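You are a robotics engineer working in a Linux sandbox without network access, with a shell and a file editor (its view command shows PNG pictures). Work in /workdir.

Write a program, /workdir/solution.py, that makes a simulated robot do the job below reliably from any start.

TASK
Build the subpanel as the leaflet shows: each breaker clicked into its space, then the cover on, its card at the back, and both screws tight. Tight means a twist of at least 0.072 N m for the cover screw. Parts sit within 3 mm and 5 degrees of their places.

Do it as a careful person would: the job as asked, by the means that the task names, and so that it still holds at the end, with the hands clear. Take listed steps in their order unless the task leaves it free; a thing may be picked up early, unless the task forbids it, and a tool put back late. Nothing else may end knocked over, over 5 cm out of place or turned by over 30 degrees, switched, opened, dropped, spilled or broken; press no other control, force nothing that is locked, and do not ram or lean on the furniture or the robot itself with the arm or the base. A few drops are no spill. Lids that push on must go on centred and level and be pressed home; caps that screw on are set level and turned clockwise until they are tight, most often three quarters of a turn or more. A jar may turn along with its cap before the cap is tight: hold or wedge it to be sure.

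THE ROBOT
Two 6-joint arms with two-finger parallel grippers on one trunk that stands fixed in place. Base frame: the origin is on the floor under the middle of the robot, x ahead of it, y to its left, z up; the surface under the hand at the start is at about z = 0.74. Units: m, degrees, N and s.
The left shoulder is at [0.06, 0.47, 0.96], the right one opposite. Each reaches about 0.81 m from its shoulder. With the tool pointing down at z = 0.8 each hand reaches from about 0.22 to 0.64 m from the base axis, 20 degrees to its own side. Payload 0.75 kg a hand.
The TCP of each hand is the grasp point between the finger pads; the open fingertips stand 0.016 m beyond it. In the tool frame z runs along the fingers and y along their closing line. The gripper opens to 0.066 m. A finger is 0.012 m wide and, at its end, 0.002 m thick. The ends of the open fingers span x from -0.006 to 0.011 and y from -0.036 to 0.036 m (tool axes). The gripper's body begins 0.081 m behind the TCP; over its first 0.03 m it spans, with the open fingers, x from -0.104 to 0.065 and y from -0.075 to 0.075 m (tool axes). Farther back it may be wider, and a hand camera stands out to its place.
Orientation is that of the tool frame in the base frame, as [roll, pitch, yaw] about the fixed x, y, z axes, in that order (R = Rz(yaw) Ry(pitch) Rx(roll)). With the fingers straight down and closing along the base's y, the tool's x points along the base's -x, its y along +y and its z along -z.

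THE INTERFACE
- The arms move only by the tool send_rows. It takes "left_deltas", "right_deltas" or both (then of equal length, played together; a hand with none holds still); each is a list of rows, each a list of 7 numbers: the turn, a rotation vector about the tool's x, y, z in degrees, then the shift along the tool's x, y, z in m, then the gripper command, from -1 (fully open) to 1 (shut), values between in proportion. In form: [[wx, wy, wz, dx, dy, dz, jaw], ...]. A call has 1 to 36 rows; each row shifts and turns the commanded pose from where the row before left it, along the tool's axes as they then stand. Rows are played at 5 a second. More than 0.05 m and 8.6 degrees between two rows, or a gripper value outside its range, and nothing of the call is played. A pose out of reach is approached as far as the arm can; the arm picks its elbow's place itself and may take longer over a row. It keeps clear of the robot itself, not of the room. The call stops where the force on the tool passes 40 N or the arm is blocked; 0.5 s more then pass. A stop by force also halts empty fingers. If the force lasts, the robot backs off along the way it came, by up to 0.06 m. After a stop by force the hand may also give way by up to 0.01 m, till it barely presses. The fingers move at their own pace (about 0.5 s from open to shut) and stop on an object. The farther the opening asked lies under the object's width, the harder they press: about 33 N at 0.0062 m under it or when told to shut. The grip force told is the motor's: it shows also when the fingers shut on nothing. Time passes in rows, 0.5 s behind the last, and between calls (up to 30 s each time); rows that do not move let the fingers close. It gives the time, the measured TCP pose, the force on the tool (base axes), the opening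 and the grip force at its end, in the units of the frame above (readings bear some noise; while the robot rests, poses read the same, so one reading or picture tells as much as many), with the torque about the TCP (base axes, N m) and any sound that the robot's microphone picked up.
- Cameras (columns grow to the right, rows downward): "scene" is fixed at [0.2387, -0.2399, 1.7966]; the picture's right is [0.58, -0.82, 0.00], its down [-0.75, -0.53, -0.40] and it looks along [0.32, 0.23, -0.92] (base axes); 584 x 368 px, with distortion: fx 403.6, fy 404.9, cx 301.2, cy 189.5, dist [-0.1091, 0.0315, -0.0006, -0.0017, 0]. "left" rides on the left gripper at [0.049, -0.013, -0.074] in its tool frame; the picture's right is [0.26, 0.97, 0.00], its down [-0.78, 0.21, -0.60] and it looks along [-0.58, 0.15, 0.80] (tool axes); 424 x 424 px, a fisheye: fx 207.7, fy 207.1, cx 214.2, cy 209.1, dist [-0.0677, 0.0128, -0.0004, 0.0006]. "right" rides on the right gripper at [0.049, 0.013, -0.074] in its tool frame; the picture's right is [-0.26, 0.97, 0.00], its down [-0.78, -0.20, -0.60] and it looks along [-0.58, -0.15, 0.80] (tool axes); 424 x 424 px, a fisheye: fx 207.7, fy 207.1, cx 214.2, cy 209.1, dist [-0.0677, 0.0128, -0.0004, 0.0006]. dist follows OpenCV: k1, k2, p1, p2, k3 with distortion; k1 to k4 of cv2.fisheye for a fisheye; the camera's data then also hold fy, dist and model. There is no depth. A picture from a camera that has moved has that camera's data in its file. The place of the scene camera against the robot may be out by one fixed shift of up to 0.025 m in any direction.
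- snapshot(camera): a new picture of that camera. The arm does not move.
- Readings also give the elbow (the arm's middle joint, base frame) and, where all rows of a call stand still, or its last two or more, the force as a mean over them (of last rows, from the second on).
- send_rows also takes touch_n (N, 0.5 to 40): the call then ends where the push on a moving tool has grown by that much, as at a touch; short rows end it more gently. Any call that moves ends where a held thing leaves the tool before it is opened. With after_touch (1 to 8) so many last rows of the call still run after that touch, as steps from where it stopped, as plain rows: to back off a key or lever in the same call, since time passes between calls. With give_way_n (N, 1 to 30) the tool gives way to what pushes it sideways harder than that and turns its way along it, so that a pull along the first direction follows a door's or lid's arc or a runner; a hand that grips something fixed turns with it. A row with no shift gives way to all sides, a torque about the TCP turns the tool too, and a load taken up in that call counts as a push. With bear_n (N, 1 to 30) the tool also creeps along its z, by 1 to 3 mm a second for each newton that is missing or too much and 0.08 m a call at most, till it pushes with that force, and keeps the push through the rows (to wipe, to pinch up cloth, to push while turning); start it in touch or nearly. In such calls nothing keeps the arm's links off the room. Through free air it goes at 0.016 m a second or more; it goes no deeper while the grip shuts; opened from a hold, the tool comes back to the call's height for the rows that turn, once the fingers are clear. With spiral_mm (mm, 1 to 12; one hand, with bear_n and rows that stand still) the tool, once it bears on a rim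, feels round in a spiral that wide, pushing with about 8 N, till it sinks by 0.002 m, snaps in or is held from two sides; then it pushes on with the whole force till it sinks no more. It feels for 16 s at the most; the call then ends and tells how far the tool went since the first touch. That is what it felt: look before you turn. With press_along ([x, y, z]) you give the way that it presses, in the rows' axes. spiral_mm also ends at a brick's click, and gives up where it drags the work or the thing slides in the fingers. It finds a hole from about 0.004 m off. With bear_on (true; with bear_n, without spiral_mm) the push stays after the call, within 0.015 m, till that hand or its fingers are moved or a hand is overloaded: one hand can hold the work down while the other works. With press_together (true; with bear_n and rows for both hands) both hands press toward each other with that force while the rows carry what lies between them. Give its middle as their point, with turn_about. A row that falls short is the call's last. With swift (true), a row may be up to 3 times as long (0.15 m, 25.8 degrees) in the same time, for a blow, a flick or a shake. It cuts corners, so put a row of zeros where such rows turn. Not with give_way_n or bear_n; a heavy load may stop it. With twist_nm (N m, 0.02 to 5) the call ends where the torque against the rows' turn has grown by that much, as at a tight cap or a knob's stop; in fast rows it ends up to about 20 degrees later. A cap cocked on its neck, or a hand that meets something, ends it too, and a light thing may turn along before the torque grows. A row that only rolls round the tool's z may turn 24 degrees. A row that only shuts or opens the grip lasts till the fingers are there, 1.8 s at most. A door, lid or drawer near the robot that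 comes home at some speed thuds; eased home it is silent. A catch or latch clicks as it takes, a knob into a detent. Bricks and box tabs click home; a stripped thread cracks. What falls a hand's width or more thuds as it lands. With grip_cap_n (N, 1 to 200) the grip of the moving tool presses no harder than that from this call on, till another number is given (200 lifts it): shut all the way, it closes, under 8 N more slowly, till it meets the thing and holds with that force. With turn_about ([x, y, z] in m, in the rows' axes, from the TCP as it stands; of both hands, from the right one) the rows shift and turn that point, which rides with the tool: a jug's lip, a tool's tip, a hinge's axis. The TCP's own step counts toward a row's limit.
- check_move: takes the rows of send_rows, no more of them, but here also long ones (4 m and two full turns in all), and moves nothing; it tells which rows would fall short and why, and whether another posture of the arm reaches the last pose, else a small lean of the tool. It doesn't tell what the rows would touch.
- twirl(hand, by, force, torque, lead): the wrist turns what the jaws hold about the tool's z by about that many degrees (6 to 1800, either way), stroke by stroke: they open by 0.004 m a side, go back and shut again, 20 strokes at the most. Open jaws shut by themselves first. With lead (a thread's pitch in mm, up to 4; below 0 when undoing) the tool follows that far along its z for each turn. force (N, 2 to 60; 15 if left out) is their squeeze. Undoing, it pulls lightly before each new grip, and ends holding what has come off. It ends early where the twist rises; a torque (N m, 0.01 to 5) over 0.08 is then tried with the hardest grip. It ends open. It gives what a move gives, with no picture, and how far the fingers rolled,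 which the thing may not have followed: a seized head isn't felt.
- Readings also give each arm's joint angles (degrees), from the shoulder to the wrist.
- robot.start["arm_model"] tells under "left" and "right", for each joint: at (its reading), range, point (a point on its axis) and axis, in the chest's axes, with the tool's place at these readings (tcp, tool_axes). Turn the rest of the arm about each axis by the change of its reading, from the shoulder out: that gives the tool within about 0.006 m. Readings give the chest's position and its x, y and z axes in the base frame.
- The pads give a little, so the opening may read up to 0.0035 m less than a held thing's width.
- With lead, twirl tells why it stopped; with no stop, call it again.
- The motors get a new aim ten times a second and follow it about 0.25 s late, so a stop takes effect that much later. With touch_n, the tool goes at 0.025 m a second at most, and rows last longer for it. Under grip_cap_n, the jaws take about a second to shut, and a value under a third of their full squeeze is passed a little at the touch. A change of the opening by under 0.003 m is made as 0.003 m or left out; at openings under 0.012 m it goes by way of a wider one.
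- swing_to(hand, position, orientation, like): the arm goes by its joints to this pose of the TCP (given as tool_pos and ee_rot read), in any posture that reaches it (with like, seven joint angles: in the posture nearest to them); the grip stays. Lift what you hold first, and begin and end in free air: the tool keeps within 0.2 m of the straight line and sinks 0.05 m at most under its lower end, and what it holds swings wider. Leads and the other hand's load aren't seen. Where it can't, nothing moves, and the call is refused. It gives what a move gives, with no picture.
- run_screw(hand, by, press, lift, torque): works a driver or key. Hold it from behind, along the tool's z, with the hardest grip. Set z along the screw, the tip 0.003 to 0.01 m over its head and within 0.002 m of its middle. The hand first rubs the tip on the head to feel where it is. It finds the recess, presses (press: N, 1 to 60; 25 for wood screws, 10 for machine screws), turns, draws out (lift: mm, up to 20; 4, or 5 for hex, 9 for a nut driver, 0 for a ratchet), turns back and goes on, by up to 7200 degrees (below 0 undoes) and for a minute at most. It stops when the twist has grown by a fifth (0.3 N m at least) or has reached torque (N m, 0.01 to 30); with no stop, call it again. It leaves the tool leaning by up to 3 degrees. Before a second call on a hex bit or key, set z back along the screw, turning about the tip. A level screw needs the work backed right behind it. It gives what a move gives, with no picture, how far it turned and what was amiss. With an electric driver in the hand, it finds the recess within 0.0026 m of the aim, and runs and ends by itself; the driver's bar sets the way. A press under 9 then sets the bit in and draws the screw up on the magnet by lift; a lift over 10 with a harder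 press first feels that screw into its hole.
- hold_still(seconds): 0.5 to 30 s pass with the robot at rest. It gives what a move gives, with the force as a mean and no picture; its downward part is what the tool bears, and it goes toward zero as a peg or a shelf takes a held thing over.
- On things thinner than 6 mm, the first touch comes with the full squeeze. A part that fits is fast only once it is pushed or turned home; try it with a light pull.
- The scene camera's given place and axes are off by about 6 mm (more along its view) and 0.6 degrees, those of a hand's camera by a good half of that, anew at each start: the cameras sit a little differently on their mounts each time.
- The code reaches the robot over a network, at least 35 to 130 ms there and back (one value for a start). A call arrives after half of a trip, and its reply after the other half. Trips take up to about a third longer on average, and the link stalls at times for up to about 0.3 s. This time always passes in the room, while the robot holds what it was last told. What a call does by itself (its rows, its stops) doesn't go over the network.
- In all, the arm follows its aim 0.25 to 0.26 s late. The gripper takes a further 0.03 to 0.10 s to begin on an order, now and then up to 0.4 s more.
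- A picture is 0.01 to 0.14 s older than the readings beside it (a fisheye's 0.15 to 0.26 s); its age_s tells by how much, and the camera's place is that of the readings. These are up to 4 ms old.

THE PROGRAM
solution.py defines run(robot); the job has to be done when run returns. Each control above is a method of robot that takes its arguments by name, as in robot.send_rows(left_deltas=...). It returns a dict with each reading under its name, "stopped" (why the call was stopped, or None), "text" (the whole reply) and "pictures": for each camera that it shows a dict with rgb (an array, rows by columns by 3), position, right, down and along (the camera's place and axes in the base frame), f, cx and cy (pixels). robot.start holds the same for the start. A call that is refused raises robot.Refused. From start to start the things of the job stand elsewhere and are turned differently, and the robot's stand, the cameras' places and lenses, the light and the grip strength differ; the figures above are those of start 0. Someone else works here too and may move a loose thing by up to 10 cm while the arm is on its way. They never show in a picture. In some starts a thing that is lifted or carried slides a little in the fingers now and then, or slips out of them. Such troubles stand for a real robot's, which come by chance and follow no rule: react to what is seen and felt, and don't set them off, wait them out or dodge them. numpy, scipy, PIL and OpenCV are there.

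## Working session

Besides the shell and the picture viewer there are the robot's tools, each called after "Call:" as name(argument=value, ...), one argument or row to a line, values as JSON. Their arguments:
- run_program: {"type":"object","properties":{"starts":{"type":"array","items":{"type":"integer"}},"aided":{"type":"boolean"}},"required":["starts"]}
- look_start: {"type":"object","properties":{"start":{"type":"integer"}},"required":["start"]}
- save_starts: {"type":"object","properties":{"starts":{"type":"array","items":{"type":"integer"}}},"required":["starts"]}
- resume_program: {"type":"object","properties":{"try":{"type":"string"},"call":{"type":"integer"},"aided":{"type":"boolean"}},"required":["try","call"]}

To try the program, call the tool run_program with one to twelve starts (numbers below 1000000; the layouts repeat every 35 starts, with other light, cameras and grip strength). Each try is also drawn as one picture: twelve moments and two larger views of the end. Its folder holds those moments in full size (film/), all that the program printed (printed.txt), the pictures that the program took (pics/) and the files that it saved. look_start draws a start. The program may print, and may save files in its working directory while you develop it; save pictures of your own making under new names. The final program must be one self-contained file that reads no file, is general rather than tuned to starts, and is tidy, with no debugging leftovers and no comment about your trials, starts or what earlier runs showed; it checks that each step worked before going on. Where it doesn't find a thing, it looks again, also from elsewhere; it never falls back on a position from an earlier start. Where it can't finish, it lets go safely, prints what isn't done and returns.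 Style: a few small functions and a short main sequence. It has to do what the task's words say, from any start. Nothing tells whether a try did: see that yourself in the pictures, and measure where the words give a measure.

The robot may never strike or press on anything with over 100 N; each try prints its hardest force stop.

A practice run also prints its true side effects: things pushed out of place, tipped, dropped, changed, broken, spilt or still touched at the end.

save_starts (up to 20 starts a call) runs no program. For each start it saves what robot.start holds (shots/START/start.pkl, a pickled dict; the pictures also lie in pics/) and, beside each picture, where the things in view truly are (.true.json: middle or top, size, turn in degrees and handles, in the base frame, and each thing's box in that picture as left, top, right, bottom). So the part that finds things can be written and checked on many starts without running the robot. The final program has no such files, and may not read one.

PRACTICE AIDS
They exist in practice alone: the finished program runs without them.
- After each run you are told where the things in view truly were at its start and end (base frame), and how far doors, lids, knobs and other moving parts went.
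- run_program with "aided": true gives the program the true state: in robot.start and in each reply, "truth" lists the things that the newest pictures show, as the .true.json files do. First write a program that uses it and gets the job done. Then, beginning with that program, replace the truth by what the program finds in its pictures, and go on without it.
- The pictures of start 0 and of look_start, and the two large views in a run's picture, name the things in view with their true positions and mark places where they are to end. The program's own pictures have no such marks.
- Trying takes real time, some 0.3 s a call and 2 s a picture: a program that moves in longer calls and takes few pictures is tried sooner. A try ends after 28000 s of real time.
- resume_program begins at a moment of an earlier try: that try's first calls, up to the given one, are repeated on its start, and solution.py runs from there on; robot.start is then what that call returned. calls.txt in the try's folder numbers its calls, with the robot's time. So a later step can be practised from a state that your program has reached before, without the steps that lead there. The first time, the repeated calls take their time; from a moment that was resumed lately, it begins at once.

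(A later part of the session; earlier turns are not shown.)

```bash
cd /workdir && cat src/d_shapes.py src/e_fit.py src/f_find.py
```

```text
# ---------------------------------------------------------------- shapes (sizes in mm; x to the back, y to the left)

PAINTS = {"wood": (190, 160, 110), "dark": (59, 57, 52), "white": (207, 200, 174), "steel": (145, 146, 137),
          "floor": (70, 65, 55), "black": (27, 24, 21), "metal": (105, 100, 90), "copper": (110, 65, 35),
          "orange": (209, 122, 63), "red": (170, 62, 54), "blue": (62, 95, 145), "yellow": (175, 132, 40),
          "green": (54, 109, 61), "pine": (200, 155, 95)}
PAINT = {name: number for number, name in enumerate(PAINTS)}
HIDDEN = len(PAINTS)
MURKY = [PAINT["dark"], PAINT["floor"], PAINT["black"]]


def block(paint, x, y, z):
    """A box; each extent is a pair of limits or a half size."""
    return paint, list(itertools.product(*[(-e, e) if np.isscalar(e) else e for e in (x, y, z)]))


def rod(paint, radius, z, x=0, y=0):
    angles = np.radians(np.arange(0, 360, 30))
    return paint, [(x + radius * np.cos(a), y + radius * np.sin(a), end) for a in angles for end in z]


class Solid:
    """A union of convex parts, with points along their edges."""

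    def __init__(self, parts, spacing=3):
        self.parts, planes, points, tangents = parts, [], [], []
        for _, corners in parts:
            hull = ConvexHull(np.array(corners) / 1000)
            planes.append(np.unique(hull.equations.round(6) + 0.0, axis=0))
            for facet, (others, ends) in enumerate(zip(hull.neighbors, hull.simplices)):
                for k, other in enumerate(others):
                    if other > facet and hull.equations[facet, :3] @ hull.equations[other, :3] < 0.999:
                        a, b = hull.points[np.delete(ends, k)]
                        count = max(1, round(1000 * norm(b - a) / spacing))
                        points.append(a + (b - a) * (np.arange(count)[:, None] + 0.5) / count)
                        tangents.append(np.tile(unit(b - a), (count, 1)))
        self.planes = np.vstack(planes)
        self.starts = np.cumsum([0] + [len(p) for p in planes[:-1]])
        self.paints = np.array([PAINT.get(paint, HIDDEN) for paint, _ in parts])
        self.corners = np.vstack([corners for _, corners in parts]) / 1000
        self.middle = (self.corners.min(0) + self.corners.max(0)) / 2
        self.half = self.corners.max(0) - self.middle
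        self.radius = norm(self.corners - self.middle, axis=1).max()
        outside = self.distance(np.vstack(points)) > -1e-4
        self.points, self.tangents = np.vstack(points)[outside], np.vstack(tangents)[outside]
        mix = np.random.default_rng(0).dirichlet
        self.inner = np.vstack([mix(np.full(len(corners), 2 / len(corners)), 40) @ corners for _, corners in parts]) / 1000
        self.shell = np.vstack([self.corners, self.points[::max(1, round(12 / spacing))]])

    def distance(self, points):
        heights = points @ self.planes[:, :3].T + self.planes[:, 3]
        return np.maximum.reduceat(heights, self.starts, axis=1).min(1)

    def cast(self, origins, rays):
        """How far each ray goes till it hits, and the paint there."""
        speed = rays @ self.planes[:, :3].T + 1e-12
        t = -(origins @ self.planes[:, :3].T + self.planes[:, 3]) / speed
        enter = np.maximum.reduceat(np.where(speed < 0, t, 0), self.starts, axis=1)
        leave = np.minimum.reduceat(np.where(speed > 0, t, np.inf), self.starts, axis=1)
        enter[enter >= leave] = np.inf
        return enter.min(1), self.paints[enter.argmin(1)]


def breaker_solid(colour):
    w = 25 if colour == "green" else 12.3
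    return Solid([block("dark", 35.5, w - 2, (0, 14)), block("dark", 37.1, w, (14, 58.5)),
                  block("dark", 21.5, w - 0.2, (58.5, 70.6)), block("white", 20.6, w + 0.2, (23.5, 48.8)),
                  block(colour, (-16.7, -3.6), w - 3.5, (70.6, 81)), block(colour, (23.1, 36.7), w - 1.6, (57, 58.8))])


BOSS, RIM, SHEET = 122, 74, 11.5
SPACES = 25.4 * (3.5 - np.arange(8))
BOX = Solid([block("floor", 79, 134, (0, 3)), block("black", 40.3, 104, (3, 18.5))]
            + [block("steel", (77.2 * s, 79.7 * s), 134.5, (0, RIM)) for s in (1, -1)]
            + [block("steel", 79.7, (132 * s, 134.5 * s), (0, RIM)) for s in (1, -1)]
            + [rod("steel", 10.2, (RIM - 3, RIM), y=BOSS * s) for s in (1, -1)]
            + [rod("dark", 2, (RIM - 3, RIM + 0.1), y=BOSS * s) for s in (1, -1)]
            + [block("copper", (15.3, 30.2), (y - 2.3, y + 2.3), (17, 24)) for y in SPACES], 4)
COVER = Solid([block("steel", (23 * s, 83.2 * s), 138.4, (9.6, SHEET)) for s in (1, -1)]
              + [block("steel", 24, (102.2 * s, 138.4 * s), (9.6, SHEET)) for s in (1, -1)]
              + [block("steel", (81.5 * s, 83.2 * s), 138.4, (0, 9.6)) for s in (1, -1)]
              + [block("steel", 83.2, (136.7 * s, 138.4 * s), (0, 9.6)) for s in (1, -1)]
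              + [block("white", (29.9, 66.3), 102.2, (10, SHEET + 0.2)),
                 block("orange", (-66.3, -36.8), (-110, -50.4), (10, SHEET + 0.2)),
                 block("dark", (-54.9, -44.3), 21, (SHEET, 31.5))]
              + [block("dark", 3, (BOSS * s - 3, BOSS * s + 3), (10, SHEET + 0.1)) for s in (1, -1)], 4)
SCREW = Solid([rod("metal", 2, (0, 18.5)), rod("metal", 4.3, (18.5, 22))], 1)
HOLDER = Solid([block("pine", 19, 40, (0, 19))] + [rod("dark", 2, (15, 19.1), y=20 * s) for s in (1, -1)])
DRIVER = Solid([rod("metal", 3, (-102, 5)), rod("orange", 14, (5, 30)), rod("dark", 15.5, (30, 92)),
                rod("orange", 13, (92, 102))])
LEAFLET = Solid([("white", [(x, y, z) for x, z in ((0, 0), (0, 3), (190, 265), (193, 0)) for y in (-210, 210)])], 10)
COLOURS = ("green", "red", "blue", "yellow")
SOLIDS = {"box": BOX, "cover": COVER, "driver": DRIVER, "leaflet": LEAFLET,
          **{colour: breaker_solid(colour) for colour in COLOURS}}


def finger_parts(opening, grown=0.0):
    sections = ((16.5 + grown, 6, 2), (-50, 30, 24), (-75, 30, 24))
    return [("hand", [(3 + a * (half + grown), s * (opening / 2 + b), z) for z, half, thick in sections
                      for a in (1, -1) for b in (-grown, thick + grown)]) for s in (1, -1)]


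@functools.lru_cache(None)
def fingers(opening):
    """What the fingers may hide, in the tool frame."""
    return Solid(finger_parts(opening, 1.5), 20)


@functools.lru_cache(None)
def hand_solid(opening):
    """The fingers as they are and the rest of the hand with 5 mm to spare, in the tool frame."""
    housing = [(x, y, z) for x, z in ((-110, -112), (-99, -87), (-70, -83), (-35, -90), (-35, -130), (-82, -142))
               for y in (-27, 27)]
    return Solid(finger_parts(opening) + [block("hand", (-40, 38), 80, (-130, -72)), ("hand", housing),
                                          block("hand", (30, 70), 32, (-115, -70)),
                                          block("hand", 42, 42, (-240, -130))], 9)


class Thing:
    def __init__(self, name, solid, pose):
        self.name, self.solid, self.pose = name, solid, pose

    @property
    def middle(self):
        return apply(self.pose, self.solid.middle)

    @property
    def lowest(self):
        return (self.solid.corners @ self.pose[2, :3]).min() + self.pose[2, 3]

    def at(self, pose):
        return Thing(self.name, self.solid, pose)

    def room(self, others, enough=0.03):
        """The least distance to any of the others, up to `enough`."""
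        for other in others:
            if norm(self.middle - other.middle) < self.solid.radius + other.solid.radius + enough:
                for a, b in ((self, other), (other, self)):
                    points = apply(inv(b.pose) @ a.pose, a.solid.shell)
                    points = points[(abs(points - b.solid.middle) < b.solid.half + enough).all(1)]
                    enough = min(enough, b.solid.distance(points).min()) if len(points) else enough
        return enough


def hand_at(M, opening):
    return Thing("hand", hand_solid(round(opening * 1000)), M)


# ---------------------------------------------------------------- fitting shapes to pictures

TONE = np.array([[1 / 3, 1 / 3, 1 / 3], [2, 0, -2], [-1, 2, -1]], np.float32).T
ON_BENCH = np.array([0.02, 0.02, 0.001, 0.3, 0.3, 20])
IN_HAND = np.array([0.004, 0.0008, 0.004, 1, 8, 1])


def tone(rgb):
    """Log brightness and two log colour contrasts."""
    return np.log(np.asarray(rgb, np.float32) + 20) @ TONE


TONES = tone(list(PAINTS.values()) + [(0, 0, 0)])


def trace(view, rays, things):
    """Depth, paint and owner (-1: the bench) of what these rays of a view should meet."""
    eye = view.camera[:3, 3]
    depth = (BENCH - eye[2]) / np.minimum(rays[:, 2], -1e-3)
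    x, y, _ = (eye + rays * depth[:, None]).T
    paint = np.where((x > 0.18) & (x < 1.1) & (y > -0.85) & (y < 0.75), PAINT["wood"], HIDDEN)
    owner = np.full(len(rays), -1)
    for number, thing in enumerate(things + [Thing("hand", fingers(round(view.opening * 1000)), view.tool)]):
        near = np.flatnonzero(norm(np.cross(rays, thing.middle - eye), axis=1) < thing.solid.radius)
        if len(near):
            t, hit = thing.solid.cast(apply(inv(thing.pose), eye), rays[near] @ thing.pose[:3, :3])
            first = t < depth[near]
            depth[near[first]], paint[near[first]], owner[near[first]] = t[first], hit[first], number
    paint[(rays @ view.camera[:3, 2] < 0.53) | (rays @ view.tool[:3, 2] < 0.25)] = HIDDEN
    return depth, paint, owner


def outline(thing, view, others):
    """The thing's edge points where the paint changes in this view: points, normals in the picture, contrasts."""
    points, tangents = apply(thing.pose, thing.solid.points), thing.solid.tangents @ thing.pose[:3, :3].T
    away = points - view.camera[:3, 3]
    across = np.cross(unit(away), tangents)
    (d1, p1, o1), (d2, p2, o2) = (trace(view, unit(away + s * unit(across)), [thing] + others) for s in (1e-4, -1e-4))
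    keep = (p1 != p2) & (np.maximum(p1, p2) < HIDDEN) & (abs(np.minimum(d1, d2) - norm(away, axis=1)) < 0.002)
    keep &= ((o1 == 0) | (o2 == 0)) & (norm(across, axis=1) > 0.3) & ~(np.isin(p1, MURKY) & np.isin(p2, MURKY))
    uv = view.pixels(points[keep])
    along = unit(view.pixels(points[keep] + 1e-4 * tangents[keep]) - uv)
    side = view.pixels(points[keep] + 1e-4 * across[keep]) - uv
    return points[keep], unit(side - along * (side * along).sum(1, keepdims=True)), (TONES[p1] - TONES[p2])[keep]


def edge_strength(view, uv, normals, contrasts, offsets):
    """How much of the expected contrast shows at each offset along each normal."""
    steps = np.arange(offsets[0] - 3, offsets[-1] + 3.1, 0.5)
    profile = sample(view.tones, uv[:, None] + steps[:, None] * normals[:, None])
    profile = np.einsum("nkc,nc->nk", profile, contrasts) / ((contrasts ** 2).sum(1, keepdims=True) + 0.05)
    kernel = (steps[:, None] - offsets) * np.exp(-(steps[:, None] - offsets) ** 2 / 2)
    return np.clip(profile @ (2.6 * kernel / abs(kernel).sum(0)), 0, 1.5)


def refine(thing, views, others=(), loose=ON_BENCH, about=None, reach=(10, 4, 3)):
    """Moves a thing's pose till its edges lie on those in the views; gives the share of them that was found."""
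    about = shift(*thing.middle) if about is None else about
    start, x, found = inv(about) @ thing.pose, np.zeros(6), np.zeros(1)
    others = [other for other in others if other is not thing]
    for pixels in reach:
        offsets, strength, J = np.arange(-pixels, pixels + 0.1, 0.5), [], []
        for view in views:
            points, normals, contrasts = outline(thing, view, others)
            if len(points) > 3:
                uv, own = view.pixels(points), apply(inv(thing.pose), points)
                strength.append(edge_strength(view, uv, normals, contrasts, offsets))
                moved = [view.pixels(apply(about @ nudged(np.eye(4), x + d) @ start, own)) for d in np.eye(6) * 1e-4]
                J.append(((moved - uv) * normals).sum(2).T * 1e4)
        if not J:
            return 0.0
        strength, J, dx = np.vstack(strength) ** 2, np.vstack(J), np.zeros(6)
        for width in np.geomspace(pixels / 2, 1, 14):
            belief = strength * np.exp(-((offsets - (J @ dx)[:, None]) / width) ** 2 / 2)
            found = belief.sum(1) / (belief.sum(1) + 0.4)
            weighted = J.T * found * min(1, 60 / len(J)) / width ** 2 * 4
            dx = np.linalg.solve(weighted @ J + np.diag(loose ** -2.0),
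                                 weighted @ (belief @ offsets / (belief.sum(1) + 1e-9)) - x / loose ** 2)
        x = x + dx
        thing.pose = about @ nudged(np.eye(4), x) @ start
    return found.mean()


# ---------------------------------------------------------------- finding things

# For each paint: its usual tone, the spread of that, and how much warmer it looks in the shade.
LOOKS = {"wood": (5.0, 0.98, 0.17, 0.6, 0.17, 0.08, 0.4), "pine": (5.1, 1.24, 0.17, 0.3, 0.07, 0.05, 0.6),
         "dark": (4.1, 0.2, 0.04, 0.5, 0.22, 0.1, 0), "white": (5.45, 0.27, 0.09, 0.35, 0.2, 0.08, 0),
         "steel": (5.0, 0.05, 0.06, 0.55, 0.2, 0.08, 0), "floor": (4.4, 0.25, 0.07, 0.6, 0.22, 0.1, 0),
         "black": (3.6, 0.25, 0.03, 0.45, 0.3, 0.12, 0), "metal": (4.7, 0.5, 0.09, 0.8, 0.25, 0.1, 0.5),
         "copper": (4.2, 1.1, 0.0, 0.6, 0.5, 0.15, 0), "orange": (4.75, 2.2, 0.1, 0.7, 0.5, 0.17, 0),
         "red": (4.5, 1.7, -0.62, 0.9, 0.6, 0.22, 0), "blue": (4.6, -1.2, -0.05, 0.9, 0.5, 0.12, 0),
         "yellow": (4.8, 2.1, 0.68, 0.9, 0.7, 0.22, 0), "green": (4.5, -0.05, 0.88, 0.8, 0.35, 0.33, 0)}
LOOK = np.array([LOOKS[name] for name in PAINTS], np.float32)
ORANGER, GREYER = (1.3, 2.2, 0, -8.6), (-0.3, -2, 0, 3.65)
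UPS = {"driver": [X], **{colour: [Z, -Y, Y, X, -X] for colour in COLOURS}}


def likeness(tones, paint):
    """How well tones fit a paint, from 0 to 1."""
    miss = tones - LOOK[paint, :3]
    miss[..., 1] += LOOK[paint, 6] * miss[..., 0]
    miss /= LOOK[paint, 3:6]
    return np.minimum(1, np.exp(0.5 - 0.5 * np.einsum("...c,...c", miss, miss)))


def sight(view, points):
    """How well a view shows upward faces at these points."""
    away = view.camera[:3, 3] - points
    square = np.einsum("...c,...c", away, away)
    return sample(view.clear, view.pixels(points)) * np.maximum(away[..., 2], 0) ** 4 / square ** 3


def resting(thing, spot, yaw, up=None):
    """The thing on the bench at a spot, turned by `yaw`; `up` is the direction in its own frame that points up."""
    R = thing.pose[:3, :3] if up is None else Rotation.align_vectors([Z], [up])[0].as_matrix()
    placed = thing.at(frame(rot(Z, yaw) @ R))
    return placed.at(shift(*(spot - placed.middle)[:2], BENCH - placed.lowest) @ placed.pose)


def probes(thing, cell):
    """For each paint that shows from above, points that have it; the wood right around the thing counts too."""
    reach = thing.solid.radius + 5 * cell
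    points = grid(-reach, reach, -reach, reach, cell / 2, 1.2)
    depth, paint = thing.solid.cast(apply(inv(thing.pose), points.reshape(-1, 3)), -thing.pose[2:3, :3])
    height, paint = (1.2 - depth).reshape(points.shape[:2]), paint.reshape(points.shape[:2])
    low = abs(height - BENCH) < 0.09
    away = cv2.distanceTransform(np.uint8(~low), cv2.DIST_L2, 3)
    paint = np.where(low, paint, np.where((away > 3) & (away < 8) & np.isinf(height), PAINT["wood"], HIDDEN))
    points[..., 2] = np.where(low, height, BENCH)
    groups = {}
    for number in np.unique(paint[paint < HIDDEN]):
        inner = cv2.erode(np.uint8(paint == number), np.ones((3, 3)))
        if inner.sum() >= 4:
            groups[number] = np.random.default_rng(0).permutation(points[inner > 0])[:36 if inner.sum() > 99 else 8]
    return groups


class Scan:
    """Maps of the paints that several views show at each height over a part of the bench."""

    def __init__(self, views, area, cell):
        self.views, self.cell, self.points = views, cell, grid(*area, cell).astype(np.float32)
        self.level = functools.lru_cache(None)(self.level)

    def level(self, number):
        points = self.points + np.float32(1.5 * self.cell * number * Z)
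        maps, total = np.zeros((HIDDEN,) + points.shape[:2], np.float32), np.full(points.shape[:2], 0.1)
        for view in self.views:
            weight = sight(view, points)
            seen = weight > 0.3
            if seen.any():
                tones = sample(view.tones, view.pixels(points))[seen]
                maps[:, seen] += likeness(tones, np.arange(HIDDEN)[:, None]) * weight[seen]
                total[seen] += weight[seen]
        return np.float32(maps / total)

    def candidates(self, sought, count):
        """The likeliest poses of a thing, best first."""
        found, (rows, columns, _) = [], self.points.shape
        for up in UPS.get(sought.name, [Z]):
            thing = resting(sought, np.zeros(3), 0, up)
            groups, pad = probes(thing, self.cell), int(thing.solid.radius / self.cell) + 8
            padded = functools.lru_cache(None)(lambda level, paint: np.pad(self.level(level)[paint], pad))
            best, angle = np.zeros((2, rows, columns), np.float32)
            limit = 45 if thing.name in ("box", "leaflet") else 180
            for yaw in np.arange(-limit, limit, min(15, 130 * self.cell / thing.solid.radius)):
                score = np.ones_like(best)
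                for paint, points in groups.items():
                    cells = np.round((points @ rot(Z, yaw).T - BENCH * Z) / self.cell / [1, 1, 1.5]).astype(int)
                    score *= 0.05 + sum(padded(k, paint)[pad + i:pad + i + rows, pad + j:pad + j + columns]
                                        for i, j, k in cells) / len(cells)
                angle[score > best], best = yaw, np.maximum(best, score)
            for i, j in np.argwhere((best == cv2.dilate(best, np.ones((9, 9)))) & (best > 0.15 ** len(groups))):
                found.append((best[i, j] ** (1 / len(groups)), self.points[i, j], angle[i, j], thing))
        return [resting(thing, spot, yaw) for _, spot, yaw, thing in sorted(found, key=lambda hit: -hit[0])[:count]]


def agreement(thing, views, others):
    """How well the views show each of the thing's paints where it should be, from 0 to 1."""
    points, total, weight = apply(thing.pose, thing.solid.inner), np.zeros(HIDDEN + 1), np.zeros(HIDDEN + 1)
    for view in views:
        away = points - view.camera[:3, 3]
        _, paint, owner = trace(view, unit(away), [thing] + [other for other in others if other is not thing])
        own = (owner == 0) & (paint < HIDDEN)
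        if own.any():
            near = 1 / norm(away[own], axis=1) ** 3
            np.add.at(total, paint[own], near * likeness(sample(view.tones, view.pixels(points[own])), paint[own]))
            np.add.at(weight, paint[own], near)
    shown = weight > 0.01 * weight.sum()
    return np.average(total[shown] / weight[shown], weights=weight[shown] ** 0.25) if shown.any() else 0.0


def best_views(thing, views, count=6):
    points = apply(thing.pose, thing.solid.inner)
    return sorted(views, key=lambda view: -sight(view, points).mean())[:count]


def bars(views, area, height, cue, length, width):
    """Bars that stand out by a linear cue of their tone: contrast, middle and heading, best first."""
    cell = min(0.004, width / 4)
    points = grid(*area, cell, BENCH + height).astype(np.float32)
    total, weight = 0, 0.1
    for view in views:
        seen = sight(view, points)
        total = total + seen * np.clip(sample(view.tones, view.pixels(points)) @ cue[:3] + cue[3], 0, 1)
        weight = weight + seen
    level, reach = np.float32(total / weight), cell * int((length / 2 + 0.012) / cell + 1)
    offsets = grid(-reach, reach + cell / 2, -reach, reach + cell / 2, cell)
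    best, angle = np.zeros((2,) + level.shape, np.float32)
    for yaw in range(0, 180, 10):
        local, score = (offsets @ rot(Z, yaw))[..., :2], 1
        beyond = abs(local) - [length / 2, width / 2]
        for axis, sign in itertools.product((0, 1), (1, -1)):
            band = (sign * local[..., axis] >= 0) & (beyond[..., 1 - axis] < 0)
            inner, outer = (band & (abs(beyond[..., axis] - at) < 0.004) for at in (-0.004, 0.006))
            score = np.minimum(score, cv2.filter2D(level, -1, np.float32(inner / inner.sum() - outer / outer.sum())))
        angle[score > best], best = yaw, np.maximum(best, score)
    peaks = np.argwhere((best == cv2.dilate(best, np.ones((15, 15)))) & (best > 0.1))
    return sorted([(best[i, j], points[i, j], angle[i, j]) for i, j in peaks], key=lambda bar: -bar[0])


def fit(thing, views, others, **options):
    """Refines a thing's pose and tells how well it then matches the views, from 0 to 1."""
    return refine(thing, views, others, **options) * agreement(thing, views, others)


def covered(point, things, margin=0.008):
    return any((abs(apply(inv(thing.pose), point) - thing.solid.middle) < thing.solid.half + margin).all()
               for thing in things)


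def find_things(views, sought):
    """As many as it can of the sought things, where these views show them."""
    scan, found = Scan(views, AREA, 0.004), []
    for group in (["box"], ["cover"], ["leaflet"], COLOURS, ["driver"]):
        missing = [thing.name for thing in sought if thing.name in group]
        options = [option for name, thing in {thing.name: thing for thing in sought if thing.name in group}.items()
                   for option in scan.candidates(thing, 12 if name == "leaflet" else 3 * missing.count(name) + 2)
                   if not covered(option.middle, found)]
        scores = [fit(option, best_views(option, views), found, reach=(10, 4)) for option in options]
        for k in np.argsort(scores)[::-1]:
            if scores[k] > 0.2 and options[k].name in missing and not covered(options[k].middle, found):
                found.append(options[k])
                missing.remove(options[k].name)
    for thing in found:
        refine(thing, best_views(thing, views), found, reach=(4, 3))
    return found


def find_holder(views, things, area):
    return [Thing("holder", HOLDER, frame(rot(Z, yaw + 90), point - 0.019 * Z))
            for _, point, yaw in bars(views, area, 0.019, ORANGER, 0.078, 0.036) if not covered(point, things)][:1]


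def lying_screw(point, head):
    return resting(Thing("screw", SCREW, frame(rot(Y, 82))), point, head)


def find_screws(views, things, area):
    """Whatever may be a screw lying on the bench, the likeliest first."""
    return [lying_screw(point, yaw) for score, point, yaw in bars(views, area, 0.003, GREYER, 0.02, 0.005)
            if score > 0.33 and not covered(point, things, 0.005)]
```

```bash
cd /workdir && cat src/g_plan.py src/h_act.py src/i_arrange.py src/j_breakers.py src/z_dev.py
```

```text
# ---------------------------------------------------------------- grips, places and ways

LIMITS = np.array([[-120, -80, 12, -135, 14, -168], [120, 67, 160, 135, 122, 168]])
REACH = 0.596
CLEAR_HEIGHT = BENCH + 0.12
TIP = shift(0.003, 0, 0.0165)
SPOTS = grid(0.27, 0.62, -0.57, 0.49, 0.03).reshape(-1, 3)

Grip = collections.namedtuple("Grip", "frame width opening")


def pinches(tip, toward, closing, width, spare):
    """The two grips, in a thing's frame (mm), whose fingers point one way and close along another."""
    R = np.array([np.cross(closing, toward), closing, toward]).T
    return [Grip(frame(R @ rot(Z, flip), np.divide(tip, 1000)) @ inv(TIP), width / 1000, min(OPEN, (width + spare) / 1000))
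            for flip in (0, 180)]


def leaning(tip, closing, tilts, width, spare, onward=0.0):
    """Grips from above that lean about their closing line; the fingers' lowest corner is level with `tip`."""
    grips = []
    for tilt in [s * tilt for tilt in tilts for s in ((1, -1) if tilt else (1,))]:
        toward = rot(closing, tilt) @ -Z
        grips += pinches(tip + onward * toward * [1, 1, 0] + 6 * norm(toward[:2]) * Z, toward, closing, width, spare)
    return grips


def nose_grips(breaker, tilts):
    """Grips on the ends of a breaker's nose that keep the fingers off its shoulders."""
    half = 1000 * breaker.solid.half[1]
    depth = min(20, half + 5)
    return [grip for tilt in tilts for grip in leaning(
        (60.3 + depth * max(0, np.tan(np.radians(tilt - 70)))) * Z, X, [tilt], 43, 15, depth - half)]


def end_grips(breaker):
    """Grips across a lying breaker's foot and shoulder."""
    side, half = np.sign(breaker.pose[2, 1]), 1000 * breaker.solid.half[1]
    return [grip for tilt in (30, 20, 45, 55) for end in (1, -1) for grip in pinches(
        (end * (24.5 + 6 * np.cos(np.radians(tilt))), side * (half - 17), 29.3),
        rot(Z, -end * side * tilt) @ (-side * Y), Z, 58.5, 8)]


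def grips_for(thing):
    """The ways to hold a thing, the best first."""
    if thing.name == "driver":
        return [grip for roll in (0, 20, -20) for tilt in (0, 20, -20, 40, -40) for toward in [rot(Z, roll) @ rot(Y, tilt) @ -X]
                for grip in pinches(48 * Z + 5 * toward, toward, rot(Z, roll) @ Y, 31, 15)]
    if thing.name == "screw":
        return [grip for tilt in (48, 70, 90, 115, 135) for grip in screw_grips(tilt)]
    if abs(thing.pose[2, 1]) > 0.9:
        return nose_grips(thing, (55, 65, 75, 90)) + end_grips(thing)
    sides = [grip for tilt in range(-135, 136, 15) for toward in [rot(Y, tilt) @ -Z] if toward @ thing.pose[2, :3] < -0.45
             for grip in pinches(38 * Z + 5 * toward, toward, Y, 2000 * thing.solid.half[1], 16)]
    return nose_grips(thing, (0, 20, 35, 50)) * int(thing.pose[2, 2] > 0.9) + sides


def screw_grips(tilt):
    """Grips on a lying screw's head with the fingers' corners; at tilt 0 they would point along the screw."""
    toward = rot(Y, -tilt) @ -Z
    return pinches(20.2 * Z + 3.2 * toward - 3.2 * np.sign(90 - tilt) * np.cross(Y, -toward), toward, Y, 9, 13)


def reaches(arm, M, spare=0):
    """Whether the arm reaches a tool frame with so many mm and degrees to spare."""
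    if not 0.25 < stretch(arm.hand, M) < REACH - spare / 1000 or M[0, 3] - WRIST * M[0, 2] < 0.14:
        return False
    q = arm.joints_for(M)
    return (q > LIMITS[0] + spare).all() and (q < LIMITS[1] - spare).all()


def backed(M, distance):
    return M @ shift(0, 0, -distance)


def raised(hand, M, height):
    """A tool frame lifted, and drawn toward the shoulder if the arm is too short for that."""
    wrist = M[:3, 3] - WRIST * M[:3, 2] + height * Z - SHOULDER[hand]
    pull = min(0, np.sqrt(REACH ** 2 - wrist[2] ** 2) / norm(wrist[:2]) - 1)
    return shift(*(pull * wrist[:2]), height) @ M


def can_grip(arm, thing, grip, others, margin=0.003):
    """Whether the open hand reaches this grip and has room on its way to it."""
    M = thing.pose @ grip.frame
    if not (reaches(arm, M) and reaches(arm, backed(M, 0.035))) or hand_at(M, grip.opening).lowest < BENCH:
        return False
    ways = [M, backed(M, 0.035), raised(arm.hand, M, 0.04), raised(arm.hand, backed(M, 0.035), 0.04)]
    return all(hand_at(F, grip.opening).room(others, margin) >= margin for F in ways)


def overhead(arm, M, load, things):
    """A tool frame moved up, and inward where need be, till the hand and its load clear everything."""
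    for _ in range(20):
        parts = [hand_at(M, OPEN)] + [thing.at(M @ inv(grip.frame)) for thing, grip in load]
        short = CLEAR_HEIGHT - min(part.lowest for part in parts)
        if short < 0.001 and all(part.room(things, 0.02) >= 0.02 for part in parts):
            break
        inward = 0.015 * unit((SHOULDER[arm.hand] - M[:3, 3]) * [1, 1, 0])
        M = raised(arm.hand, M, short) if short >= 0.001 else shift(*inward) @ M
    return M


def route(arm, M, load, things):
    """Joint angles from where the arm is, up, across and down to a tool frame."""
    def joints(F):
        return np.clip(arm.joints_for(F), LIMITS[0] - 3, LIMITS[1] + 3)
    A, B = overhead(arm, arm.tool, load, things), overhead(arm, M, load, things)
    count = int(abs((joints(B) - joints(A)) / [5, 5, 5, 7, 7, 8]).max()) + 2
    across = [overhead(arm, forward(arm.hand, q + arm.error[:6]), load, things)
              for q in np.linspace(joints(A), joints(B), count)[1:]]
    return [joints(F) for F in between(arm.tool, A, 0.02) + across + between(B, M, 0.015)]


def vantage(arm, point, distance, things, slant=0):
    """A tool frame clear of everything from which the hand's camera sees a point well, or None."""
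    for lean in (5, 15, 25, 35, 45, 55):
        M = pointing(arm.hand, point, lean, slant)
        camera = M @ arm.mount
        M[:3, 3] += point - distance * unit(camera[:3, 2] - 0.5 * camera[:3, 1]) - camera[:3, 3]
        M = overhead(arm, M, [], things)
        if reaches(arm, M):
            return M
    return None


def free_spots(others, home):
    """Spots on the bench, the roomy ones near `home` first."""
    room = np.min([other.solid.distance(apply(inv(other.pose), SPOTS + 0.005 * Z)) for other in others], axis=0)
    order = np.argsort(0.2 * norm(SPOTS[:, :2] - home, axis=1) - np.minimum(room, 0.08))
    return SPOTS[order][room[order] > 0.03]


def strain(arm, M):
    """How far the arm is from an easy posture, and its camera from looking down."""
    return abs(arm.joints_for(M)[3:] - [0, 65, 0]) @ [1, 0.7, 0.15] + 40 * (M @ arm.mount)[2, 2]


def find_place(arm, thing, grip, up, others, spots, good, keep_out):
    """A place on the bench where this arm can set the thing down, and that `good` accepts."""
    turned = [resting(thing, np.zeros(3), yaw, up) for yaw in range(0, 360, 15)]
    tools = np.array([option.pose @ grip.frame for option in turned])
    if hand_at(tools[0], grip.opening).lowest < BENCH:
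        return None
    wrists = tools[:, :3, 3] - WRIST * tools[:, :3, 2] - SHOULDER[arm.hand]
    for spot in spots * [1, 1, 0]:
        places = [turned[k].at(shift(*spot) @ turned[k].pose)
                  for k in np.flatnonzero(norm(wrists + spot, axis=1) < REACH - 0.015)]
        places = [place for place in places if reaches(arm, place.pose @ grip.frame, 12)]
        for place in sorted(places, key=lambda option: strain(arm, option.pose @ grip.frame)):
            if place.room(others + keep_out, 0.02) >= 0.02 and can_grip(arm, place, grip, others, 0.01) and good(place):
                return place
    return None


def zone(things):
    """The convex space that these things take up."""
    corners = np.vstack([apply(thing.pose, thing.solid.corners) for thing in things])
    return Thing("zone", Solid([("zone", 1000 * corners[ConvexHull(corners).vertices])], 12), np.eye(4))


# ---------------------------------------------------------------- looking, taking and putting

# Hand poses about the shoulder: azimuth toward the middle, radius, height, lean, slant and roll.
SURVEY = ((-8, 0.36, 0.96, -10, 15, 0), (15, 0.32, 0.98, -15, -20, 45), (52, 0.42, 0.97, -10, 0, 85),
          (55, 0.55, 0.93, 15, 20, 115), (36, 0.65, 0.92, 35, 0, 160), (5, 0.65, 0.92, 35, 0, 160),
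          (12, 0.50, 0.94, 5, -25, 70), (25, 0.52, 0.92, -5, 0, 0), (52, 0.52, 0.96, -5, -10, -20),
          (35, 0.40, 0.95, 10, 25, -70), (0, 0.50, 0.94, 15, -20, -105), (18, 0.65, 0.92, 35, 0, -160))
WEIGHTS = {"cover": 4.8, "green": 2.0, "screw": 0.0}
SEEN_BEFORE = np.array([0.005, 0.005, 0.0005, 0.2, 0.2, 4])


class Setback(Exception):
    """A step has gone wrong, and the things have to be found again."""


class Workshop:
    """The arms, the things as they were last seen, and the parts that are not yet built in."""

    def __init__(self, robot, kit):
        self.arms = self.right, self.left = Arm(robot, "right"), Arm(robot, "left")
        self.kit = [Thing(name, SOLIDS[name], np.eye(4)) for name in kit]
        self.things, self.calibrated, self.middle = [], False, None

    def named(self, *names):
        return [thing for thing in self.things if thing.name in names]

    def one(self, name):
        if not self.named(name):
            raise Setback(f"the {name} is not in sight")
        return self.named(name)[0]

    def others(self, thing):
        return [other for other in self.things if other is not thing]


def travel(shop, arm, M, load=()):
    """Takes a hand over everything to a tool frame, with the other arm out of the way."""
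    for other in shop.arms:
        if other is not arm and not other.parked:
            park(shop, other)
    things = [thing for thing in shop.things if thing not in [held for held, _ in load]]
    if arm.unsure:
        arm.line(overhead(arm, arm.tool, load, things))
        arm.sync()
    arm.parked = False
    if not arm.follow(route(arm, M, load, things)):
        raise Setback(f"the {arm.hand} arm was stopped on its way")


def park(shop, arm):
    arm.parked = True
    M = pointing(arm.hand, SHOULDER[arm.hand] * [1, 1.1, 0] + [0.26, 0, 1.02])
    if arm.unsure:
        arm.line(overhead(arm, arm.tool, (), shop.things))
        arm.sync()
    arm.follow(route(arm, M, (), shop.things))


def tour(shop, arm, swing):
    """Pictures of this arm's half of the bench, and with each where the camera sits on the hand as read."""
    side, shots = -np.sign(SHOULDER[arm.hand][1]), []
    arm.grip(OPEN)
    for azimuth, radius, height, lean, slant, roll in SURVEY:
        spot = SHOULDER[arm.hand] * [1, 1, 0] + radius * rot(Z, side * (azimuth + swing))[:, 0] + height * Z
        travel(shop, arm, pointing(arm.hand, spot, lean, side * slant, side * roll))
        arm.rest()
        picture = arm.picture()
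        shots.append((picture, inv(read_pose(arm.reply, arm.hand)) @ camera_frame(picture)))
    if not shop.calibrated:
        arm.mount = nudged(arm.mount, np.mean([gap(arm.mount, mount) for _, mount in shots], axis=0))
    return [arm.view(picture) for picture, _ in shots]


def survey(shop):
    """Finds everything on the bench, looking again from elsewhere while a part is missing."""
    views = []
    for swing in (0, -12, 8):
        views += tour(shop, shop.right, swing) + tour(shop, shop.left, swing)
        if not shop.calibrated:
            errors = {arm.hand: arm.error for arm in shop.arms}
            calibrate(views, {arm.hand: arm.mount for arm in shop.arms}, errors)
            shop.right.error, shop.left.error, shop.calibrated = errors["right"], errors["left"], True
        shop.things = find_things(views, shop.kit)
        if len(shop.named("box", "cover", *COLOURS)) == sum(part.name not in ("driver", "leaflet") for part in shop.kit):
            break
    shop.middle = shop.one("box").middle[1] if shop.middle is None else shop.middle
    shop.things += find_holder(views, shop.things, (0.45, 0.8, shop.middle - 0.55, shop.middle + 0.55))
    shop.things += find_screws(views, shop.things, (0.22, 0.82, shop.middle - 0.6, shop.middle + 0.6))[:3]


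def confirm(shop, arm, thing, loose=SEEN_BEFORE, least=0.3):
    """Looks at a thing that should be in view and corrects its pose."""
    view, before = arm.look(), thing.pose
    match = fit(thing, [view], shop.things, loose=loose, reach=(16, 6, 3))
    note(shop, view, thing, "confirm", match, before)
    if match < least:
        thing.pose = before
        raise Setback(f"the {thing.name} is not where it was")


def held_as(shop, arm, thing, grip):
    """The grip as the hand's camera shows it."""
    view = arm.look()
    thing.pose = before = view.tool @ inv(grip.frame)
    match = fit(thing, [view], shop.things, loose=IN_HAND, about=view.tool @ TIP, reach=(20, 8, 3))
    note(shop, view, thing, "held", match, before)
    if abs(arm.opening - grip.width) > 0.005:
        raise Setback(f"the {thing.name} has slipped out")
    return grip._replace(frame=inv(thing.pose) @ view.tool) if match > 0.25 else grip


def approach(shop, arm, thing, grip):
    """Brings the open fingers round a thing."""
    arm.grip(grip.opening)
    travel(shop, arm, backed(thing.pose @ grip.frame, 0.035))
    confirm(shop, arm, thing)
    M = thing.pose @ grip.frame
    if not (arm.line(backed(M, 0.025)) and arm.line(M, 0.006)):
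        raise Setback(f"the hand was stopped at the {thing.name}")
    arm.settle(M, 1.2, 3)


def take(shop, arm, thing, grip):
    approach(shop, arm, thing, grip)
    actual = inv(thing.pose) @ arm.tool
    if abs(arm.grip(0) - grip.width) > 0.005:
        let_go(arm, grip)
        raise Setback(f"the grip on the {thing.name} failed")
    arm.load = WEIGHTS.get(thing.name, 1.0)
    note(shop, None, thing, "taken", arm.opening, arm.tool @ inv(grip.frame))
    return grip


def let_go(arm, grip):
    arm.load = 0.0
    arm.grip(grip.opening)
    arm.line(backed(arm.tool, 0.035), 0.006, free=False)


def lifted(M, height):
    return shift(0, 0, height) @ M


def put(shop, arm, thing, grip, place):
    travel(shop, arm, lifted(place.pose @ grip.frame, 0.02), [(thing, grip)])
    grip = held_as(shop, arm, thing, grip)
    M = place.pose @ grip.frame
    arm.line(lifted(M, 0.005), 0.005)
    arm.settle(lifted(M, 0.005), 1.5, 2)
    arm.line(lifted(M, -0.0015), 0.002, free=False)
    let_go(arm, grip)
    thing.pose = place.pose
    confirm(shop, arm, thing)


# ---------------------------------------------------------------- arranging the bench

STATION = shift(0.30, -0.08, BENCH)
LOOSE = COLOURS + ("driver", "screw")
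TOP_GRIP = leaning(60.3 * Z, X, [0], 43, 15)[0]


def move(shop, thing, ups, good, keep_out=(), home=None):
    """Sets a thing down at a place that `good` accepts, if a hand can; tells whether it did."""
    others = shop.others(thing)
    for arm in sorted(shop.arms, key=lambda arm: norm(thing.middle - SHOULDER[arm.hand])):
        spots = free_spots(others + list(keep_out), thing.middle[:2] if home is None else home)
        spots = spots[abs(spots[:, 1] - shop.middle) < 0.56]
        if good is ready:
            spots = spots[norm((spots - SHOULDER["right"])[:, :2], axis=1) < REACH - 0.015]
        grips = grips_for(thing)
        for pair in zip(grips[::2], grips[1::2]):
            for grip in sorted(pair, key=lambda grip: strain(arm, thing.pose @ grip.frame)):
                for up in ups if can_grip(arm, thing, grip, others) else ():
                    place = find_place(arm, thing, grip, up, others, spots,
                                       lambda place: good(shop, place, others, 0.01), list(keep_out))
                    if place:
                        put(shop, arm, thing, take(shop, arm, thing, grip), place)
                        return True
    return False


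def ready(shop, breaker, others, margin=0.003):
    """Whether a breaker stands where the right hand can take it from above."""
    return (breaker.pose[2, 2] > 0.9 and reaches(shop.right, breaker.pose @ TOP_GRIP.frame, 1000 * margin)
            and can_grip(shop.right, breaker, TOP_GRIP, others, margin))


def handy(shop, thing, others, margin):
    """Whether a thing lies so that it is easily taken again, a breaker by the grip that stands it up."""
    arm = min(shop.arms, key=lambda arm: norm(thing.middle - SHOULDER[arm.hand]))
    grips = nose_grips(thing, [55]) if thing.name in COLOURS else grips_for(thing)[:2]
    return any(reaches(arm, thing.pose @ grip.frame, 20) and can_grip(arm, thing, grip, others, margin) for grip in grips)


def put_aside(shop, thing, keep_out):
    if thing.name == "driver":
        return move(shop, thing, [None], lambda *_: True, keep_out, (0.25, shop.middle - 0.6))
    if thing.name == "screw":
        return move(shop, thing, [None], handy, keep_out, (0.42, -0.5))
    return move(shop, thing, [Z], ready, keep_out) or move(shop, thing, [None, Z, -Y, Y], handy, keep_out)


def make_room(shop, thing, keep_out=()):
    """Takes the nearest neighbour that can be moved away from a thing."""
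    around = zone([thing.at(shift(x, y, 0) @ thing.pose) for x, y in itertools.product((-0.08, 0.08), repeat=2)])
    near = [other for other in shop.named(*LOOSE) if other is not thing and other.room([around]) < 0.01]
    return any(put_aside(shop, other, [around, *keep_out]) for other in sorted(near, key=lambda other: other.room([thing], 0.2)))


def clear_away(shop, keep_out):
    """Moves all loose things out of some spaces."""
    for _ in range(12):
        blocking = [thing for thing in shop.named(*LOOSE) if thing.room(keep_out) < 0.012]
        if not blocking:
            return
        if not (any(put_aside(shop, thing, keep_out) for thing in blocking)
                or any(make_room(shop, thing, keep_out) for thing in blocking)):
            break
    raise Setback("there is no room on the bench")


def stand_ready(shop, colour):
    """A breaker of this colour that stands ready for the right hand."""
    for _ in range(6):
        breakers = sorted(shop.named(colour), key=lambda thing: norm(thing.middle - SHOULDER["right"]))
        for breaker in breakers:
            if ready(shop, breaker, shop.others(breaker)):
                return breaker
        if not (any(move(shop, breaker, [Z], ready) for breaker in breakers)
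                or any(move(shop, breaker, [None, Z, -Y, Y], handy) for breaker in breakers)
                or any(make_room(shop, breaker) for breaker in breakers)):
            break
    raise Setback(f"no {colour} breaker can be taken")


def station_box(shop):
    """Draws the box by its front wall to where both arms can work on it."""
    for _ in range(3):
        box = shop.one("box")
        away = gap(box.pose, STATION)
        if norm(away[:2]) < 0.018 and abs(away[5]) < 6:
            return
        way = between(box.pose, STATION, 0.012, 1)
        options = [(arm, grip) for grip in leaning((-78.5, 0, 52), X, (25, 35, 45), 2.5, 26) for arm in shop.arms
                   if all(reaches(arm, F @ grip.frame, 4) for F in [box.pose] + way)
                   and reaches(arm, backed(box.pose @ grip.frame, 0.035))]
        if not options:
            break
        arm, grip = min(options, key=lambda option: sum(strain(option[0], F @ option[1].frame) for F in (box.pose, STATION)))
        hands = [hand_at(backed(F @ grip.frame, back), grip.opening) for F in (box.pose, STATION) for back in (0, 0.035)]
        clear_away(shop, [zone([box, box.at(STATION)]), zone(hands)])
        drag(shop, arm, box, grip, STATION)
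    raise Setback("the box cannot be drawn near")


def drag(shop, arm, thing, grip, goal):
    """Slides a thing over the bench."""
    approach(shop, arm, thing, grip)
    held = arm.grip(0) > 0.0008 and abs(arm.opening - grip.width) < 0.005
    M = goal @ grip.frame
    note(shop, None, thing, "dragging", arm.opening, arm.tool @ inv(grip.frame))
    if held and arm.line(M, 0.012, free=False):
        arm.follow([arm.joints_for(nudged(M, gap(arm.tool, M) * [0.8, 0.8, 0, 0, 0, 0.8]))], free=False)
    thing.pose = arm.tool @ inv(grip.frame)
    thing.pose = frame(rot(Z, heading(thing.pose[:3, 0])), [*thing.pose[:2, 3], BENCH])
    arm.line(arm.tool, free=False)
    let_go(arm, grip)
    travel(shop, arm, vantage(arm, thing.middle, 0.2, shop.things))
    confirm(shop, arm, thing)


# ---------------------------------------------------------------- the breakers

ORDER = (("green", 1.5), ("red", 3), ("blue", 4), ("yellow", 5), ("red", 6), ("blue", 7), ("red", 8))


def build_in(shop, part, place):
    """Makes a part a piece of the box."""
    box = shop.one("box")
    pieces = [(paint, apply(place, np.divide(corners, 1000)) * 1000) for paint, corners in part.solid.parts]
    box.solid = Solid(box.solid.parts + pieces, 4)
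    shop.things.remove(part)
    shop.kit.remove(next(other for other in shop.kit if other.name == part.name))
    next(other for other in shop.kit if other.name == "box").solid = box.solid


def insert_breaker(shop, colour, space):
    station_box(shop)
    arm, box, breaker = shop.right, shop.one("box"), stand_ready(shop, colour)
    seat = shift(0, 0.0254 * (4.5 - space), 0.012)
    grip = take(shop, arm, breaker, TOP_GRIP)
    arm.line(raised(arm.hand, arm.tool, 0.03))
    grip = held_as(shop, arm, breaker, grip)
    travel(shop, arm, box.pose @ lifted(seat, 0.095) @ grip.frame, [(breaker, grip)])
    breaker.pose = arm.tool @ inv(grip.frame)
    confirm(shop, arm, box)
    for height, aside in ((0.08, 0.002), (0.03, 0.001), (0.016, 0.0003)):
        M = box.pose @ shift(0, -aside, height) @ seat @ grip.frame
        arm.line(M, 0.006)
        arm.settle(M, 0.6, 4)
        note(shop, None, breaker, f"down {height}", arm.force[2], M @ inv(grip.frame), arm.tool @ inv(grip.frame))
    breaker.pose = arm.tool @ inv(grip.frame)
    confirm(shop, arm, box)
    for depth in np.arange(0.006, -0.025, -0.003):
        M = box.pose @ lifted(seat, depth) @ grip.frame
        pushed = arm.line(M, 0.002, free=False)
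        note(shop, None, breaker, f"push {depth:.3f} {sounds(arm)}", arm.force[2], box.pose @ seat, arm.tool @ inv(grip.frame))
        if "snap" in arm.reply["text"] or not pushed:
            break
    arm.line(arm.tool, free=False)
    let_go(arm, grip)
    breaker.pose = box.pose @ seat
    confirm(shop, arm, breaker, np.array([0.002, 0.002, 0.002, 2, 2, 2]))
    build_in(shop, breaker, seat)


# ---- development only
def sounds(arm): return [l for l in arm.reply["text"].split("\n") if "heard" in l] or ""
def note(*a): pass
```

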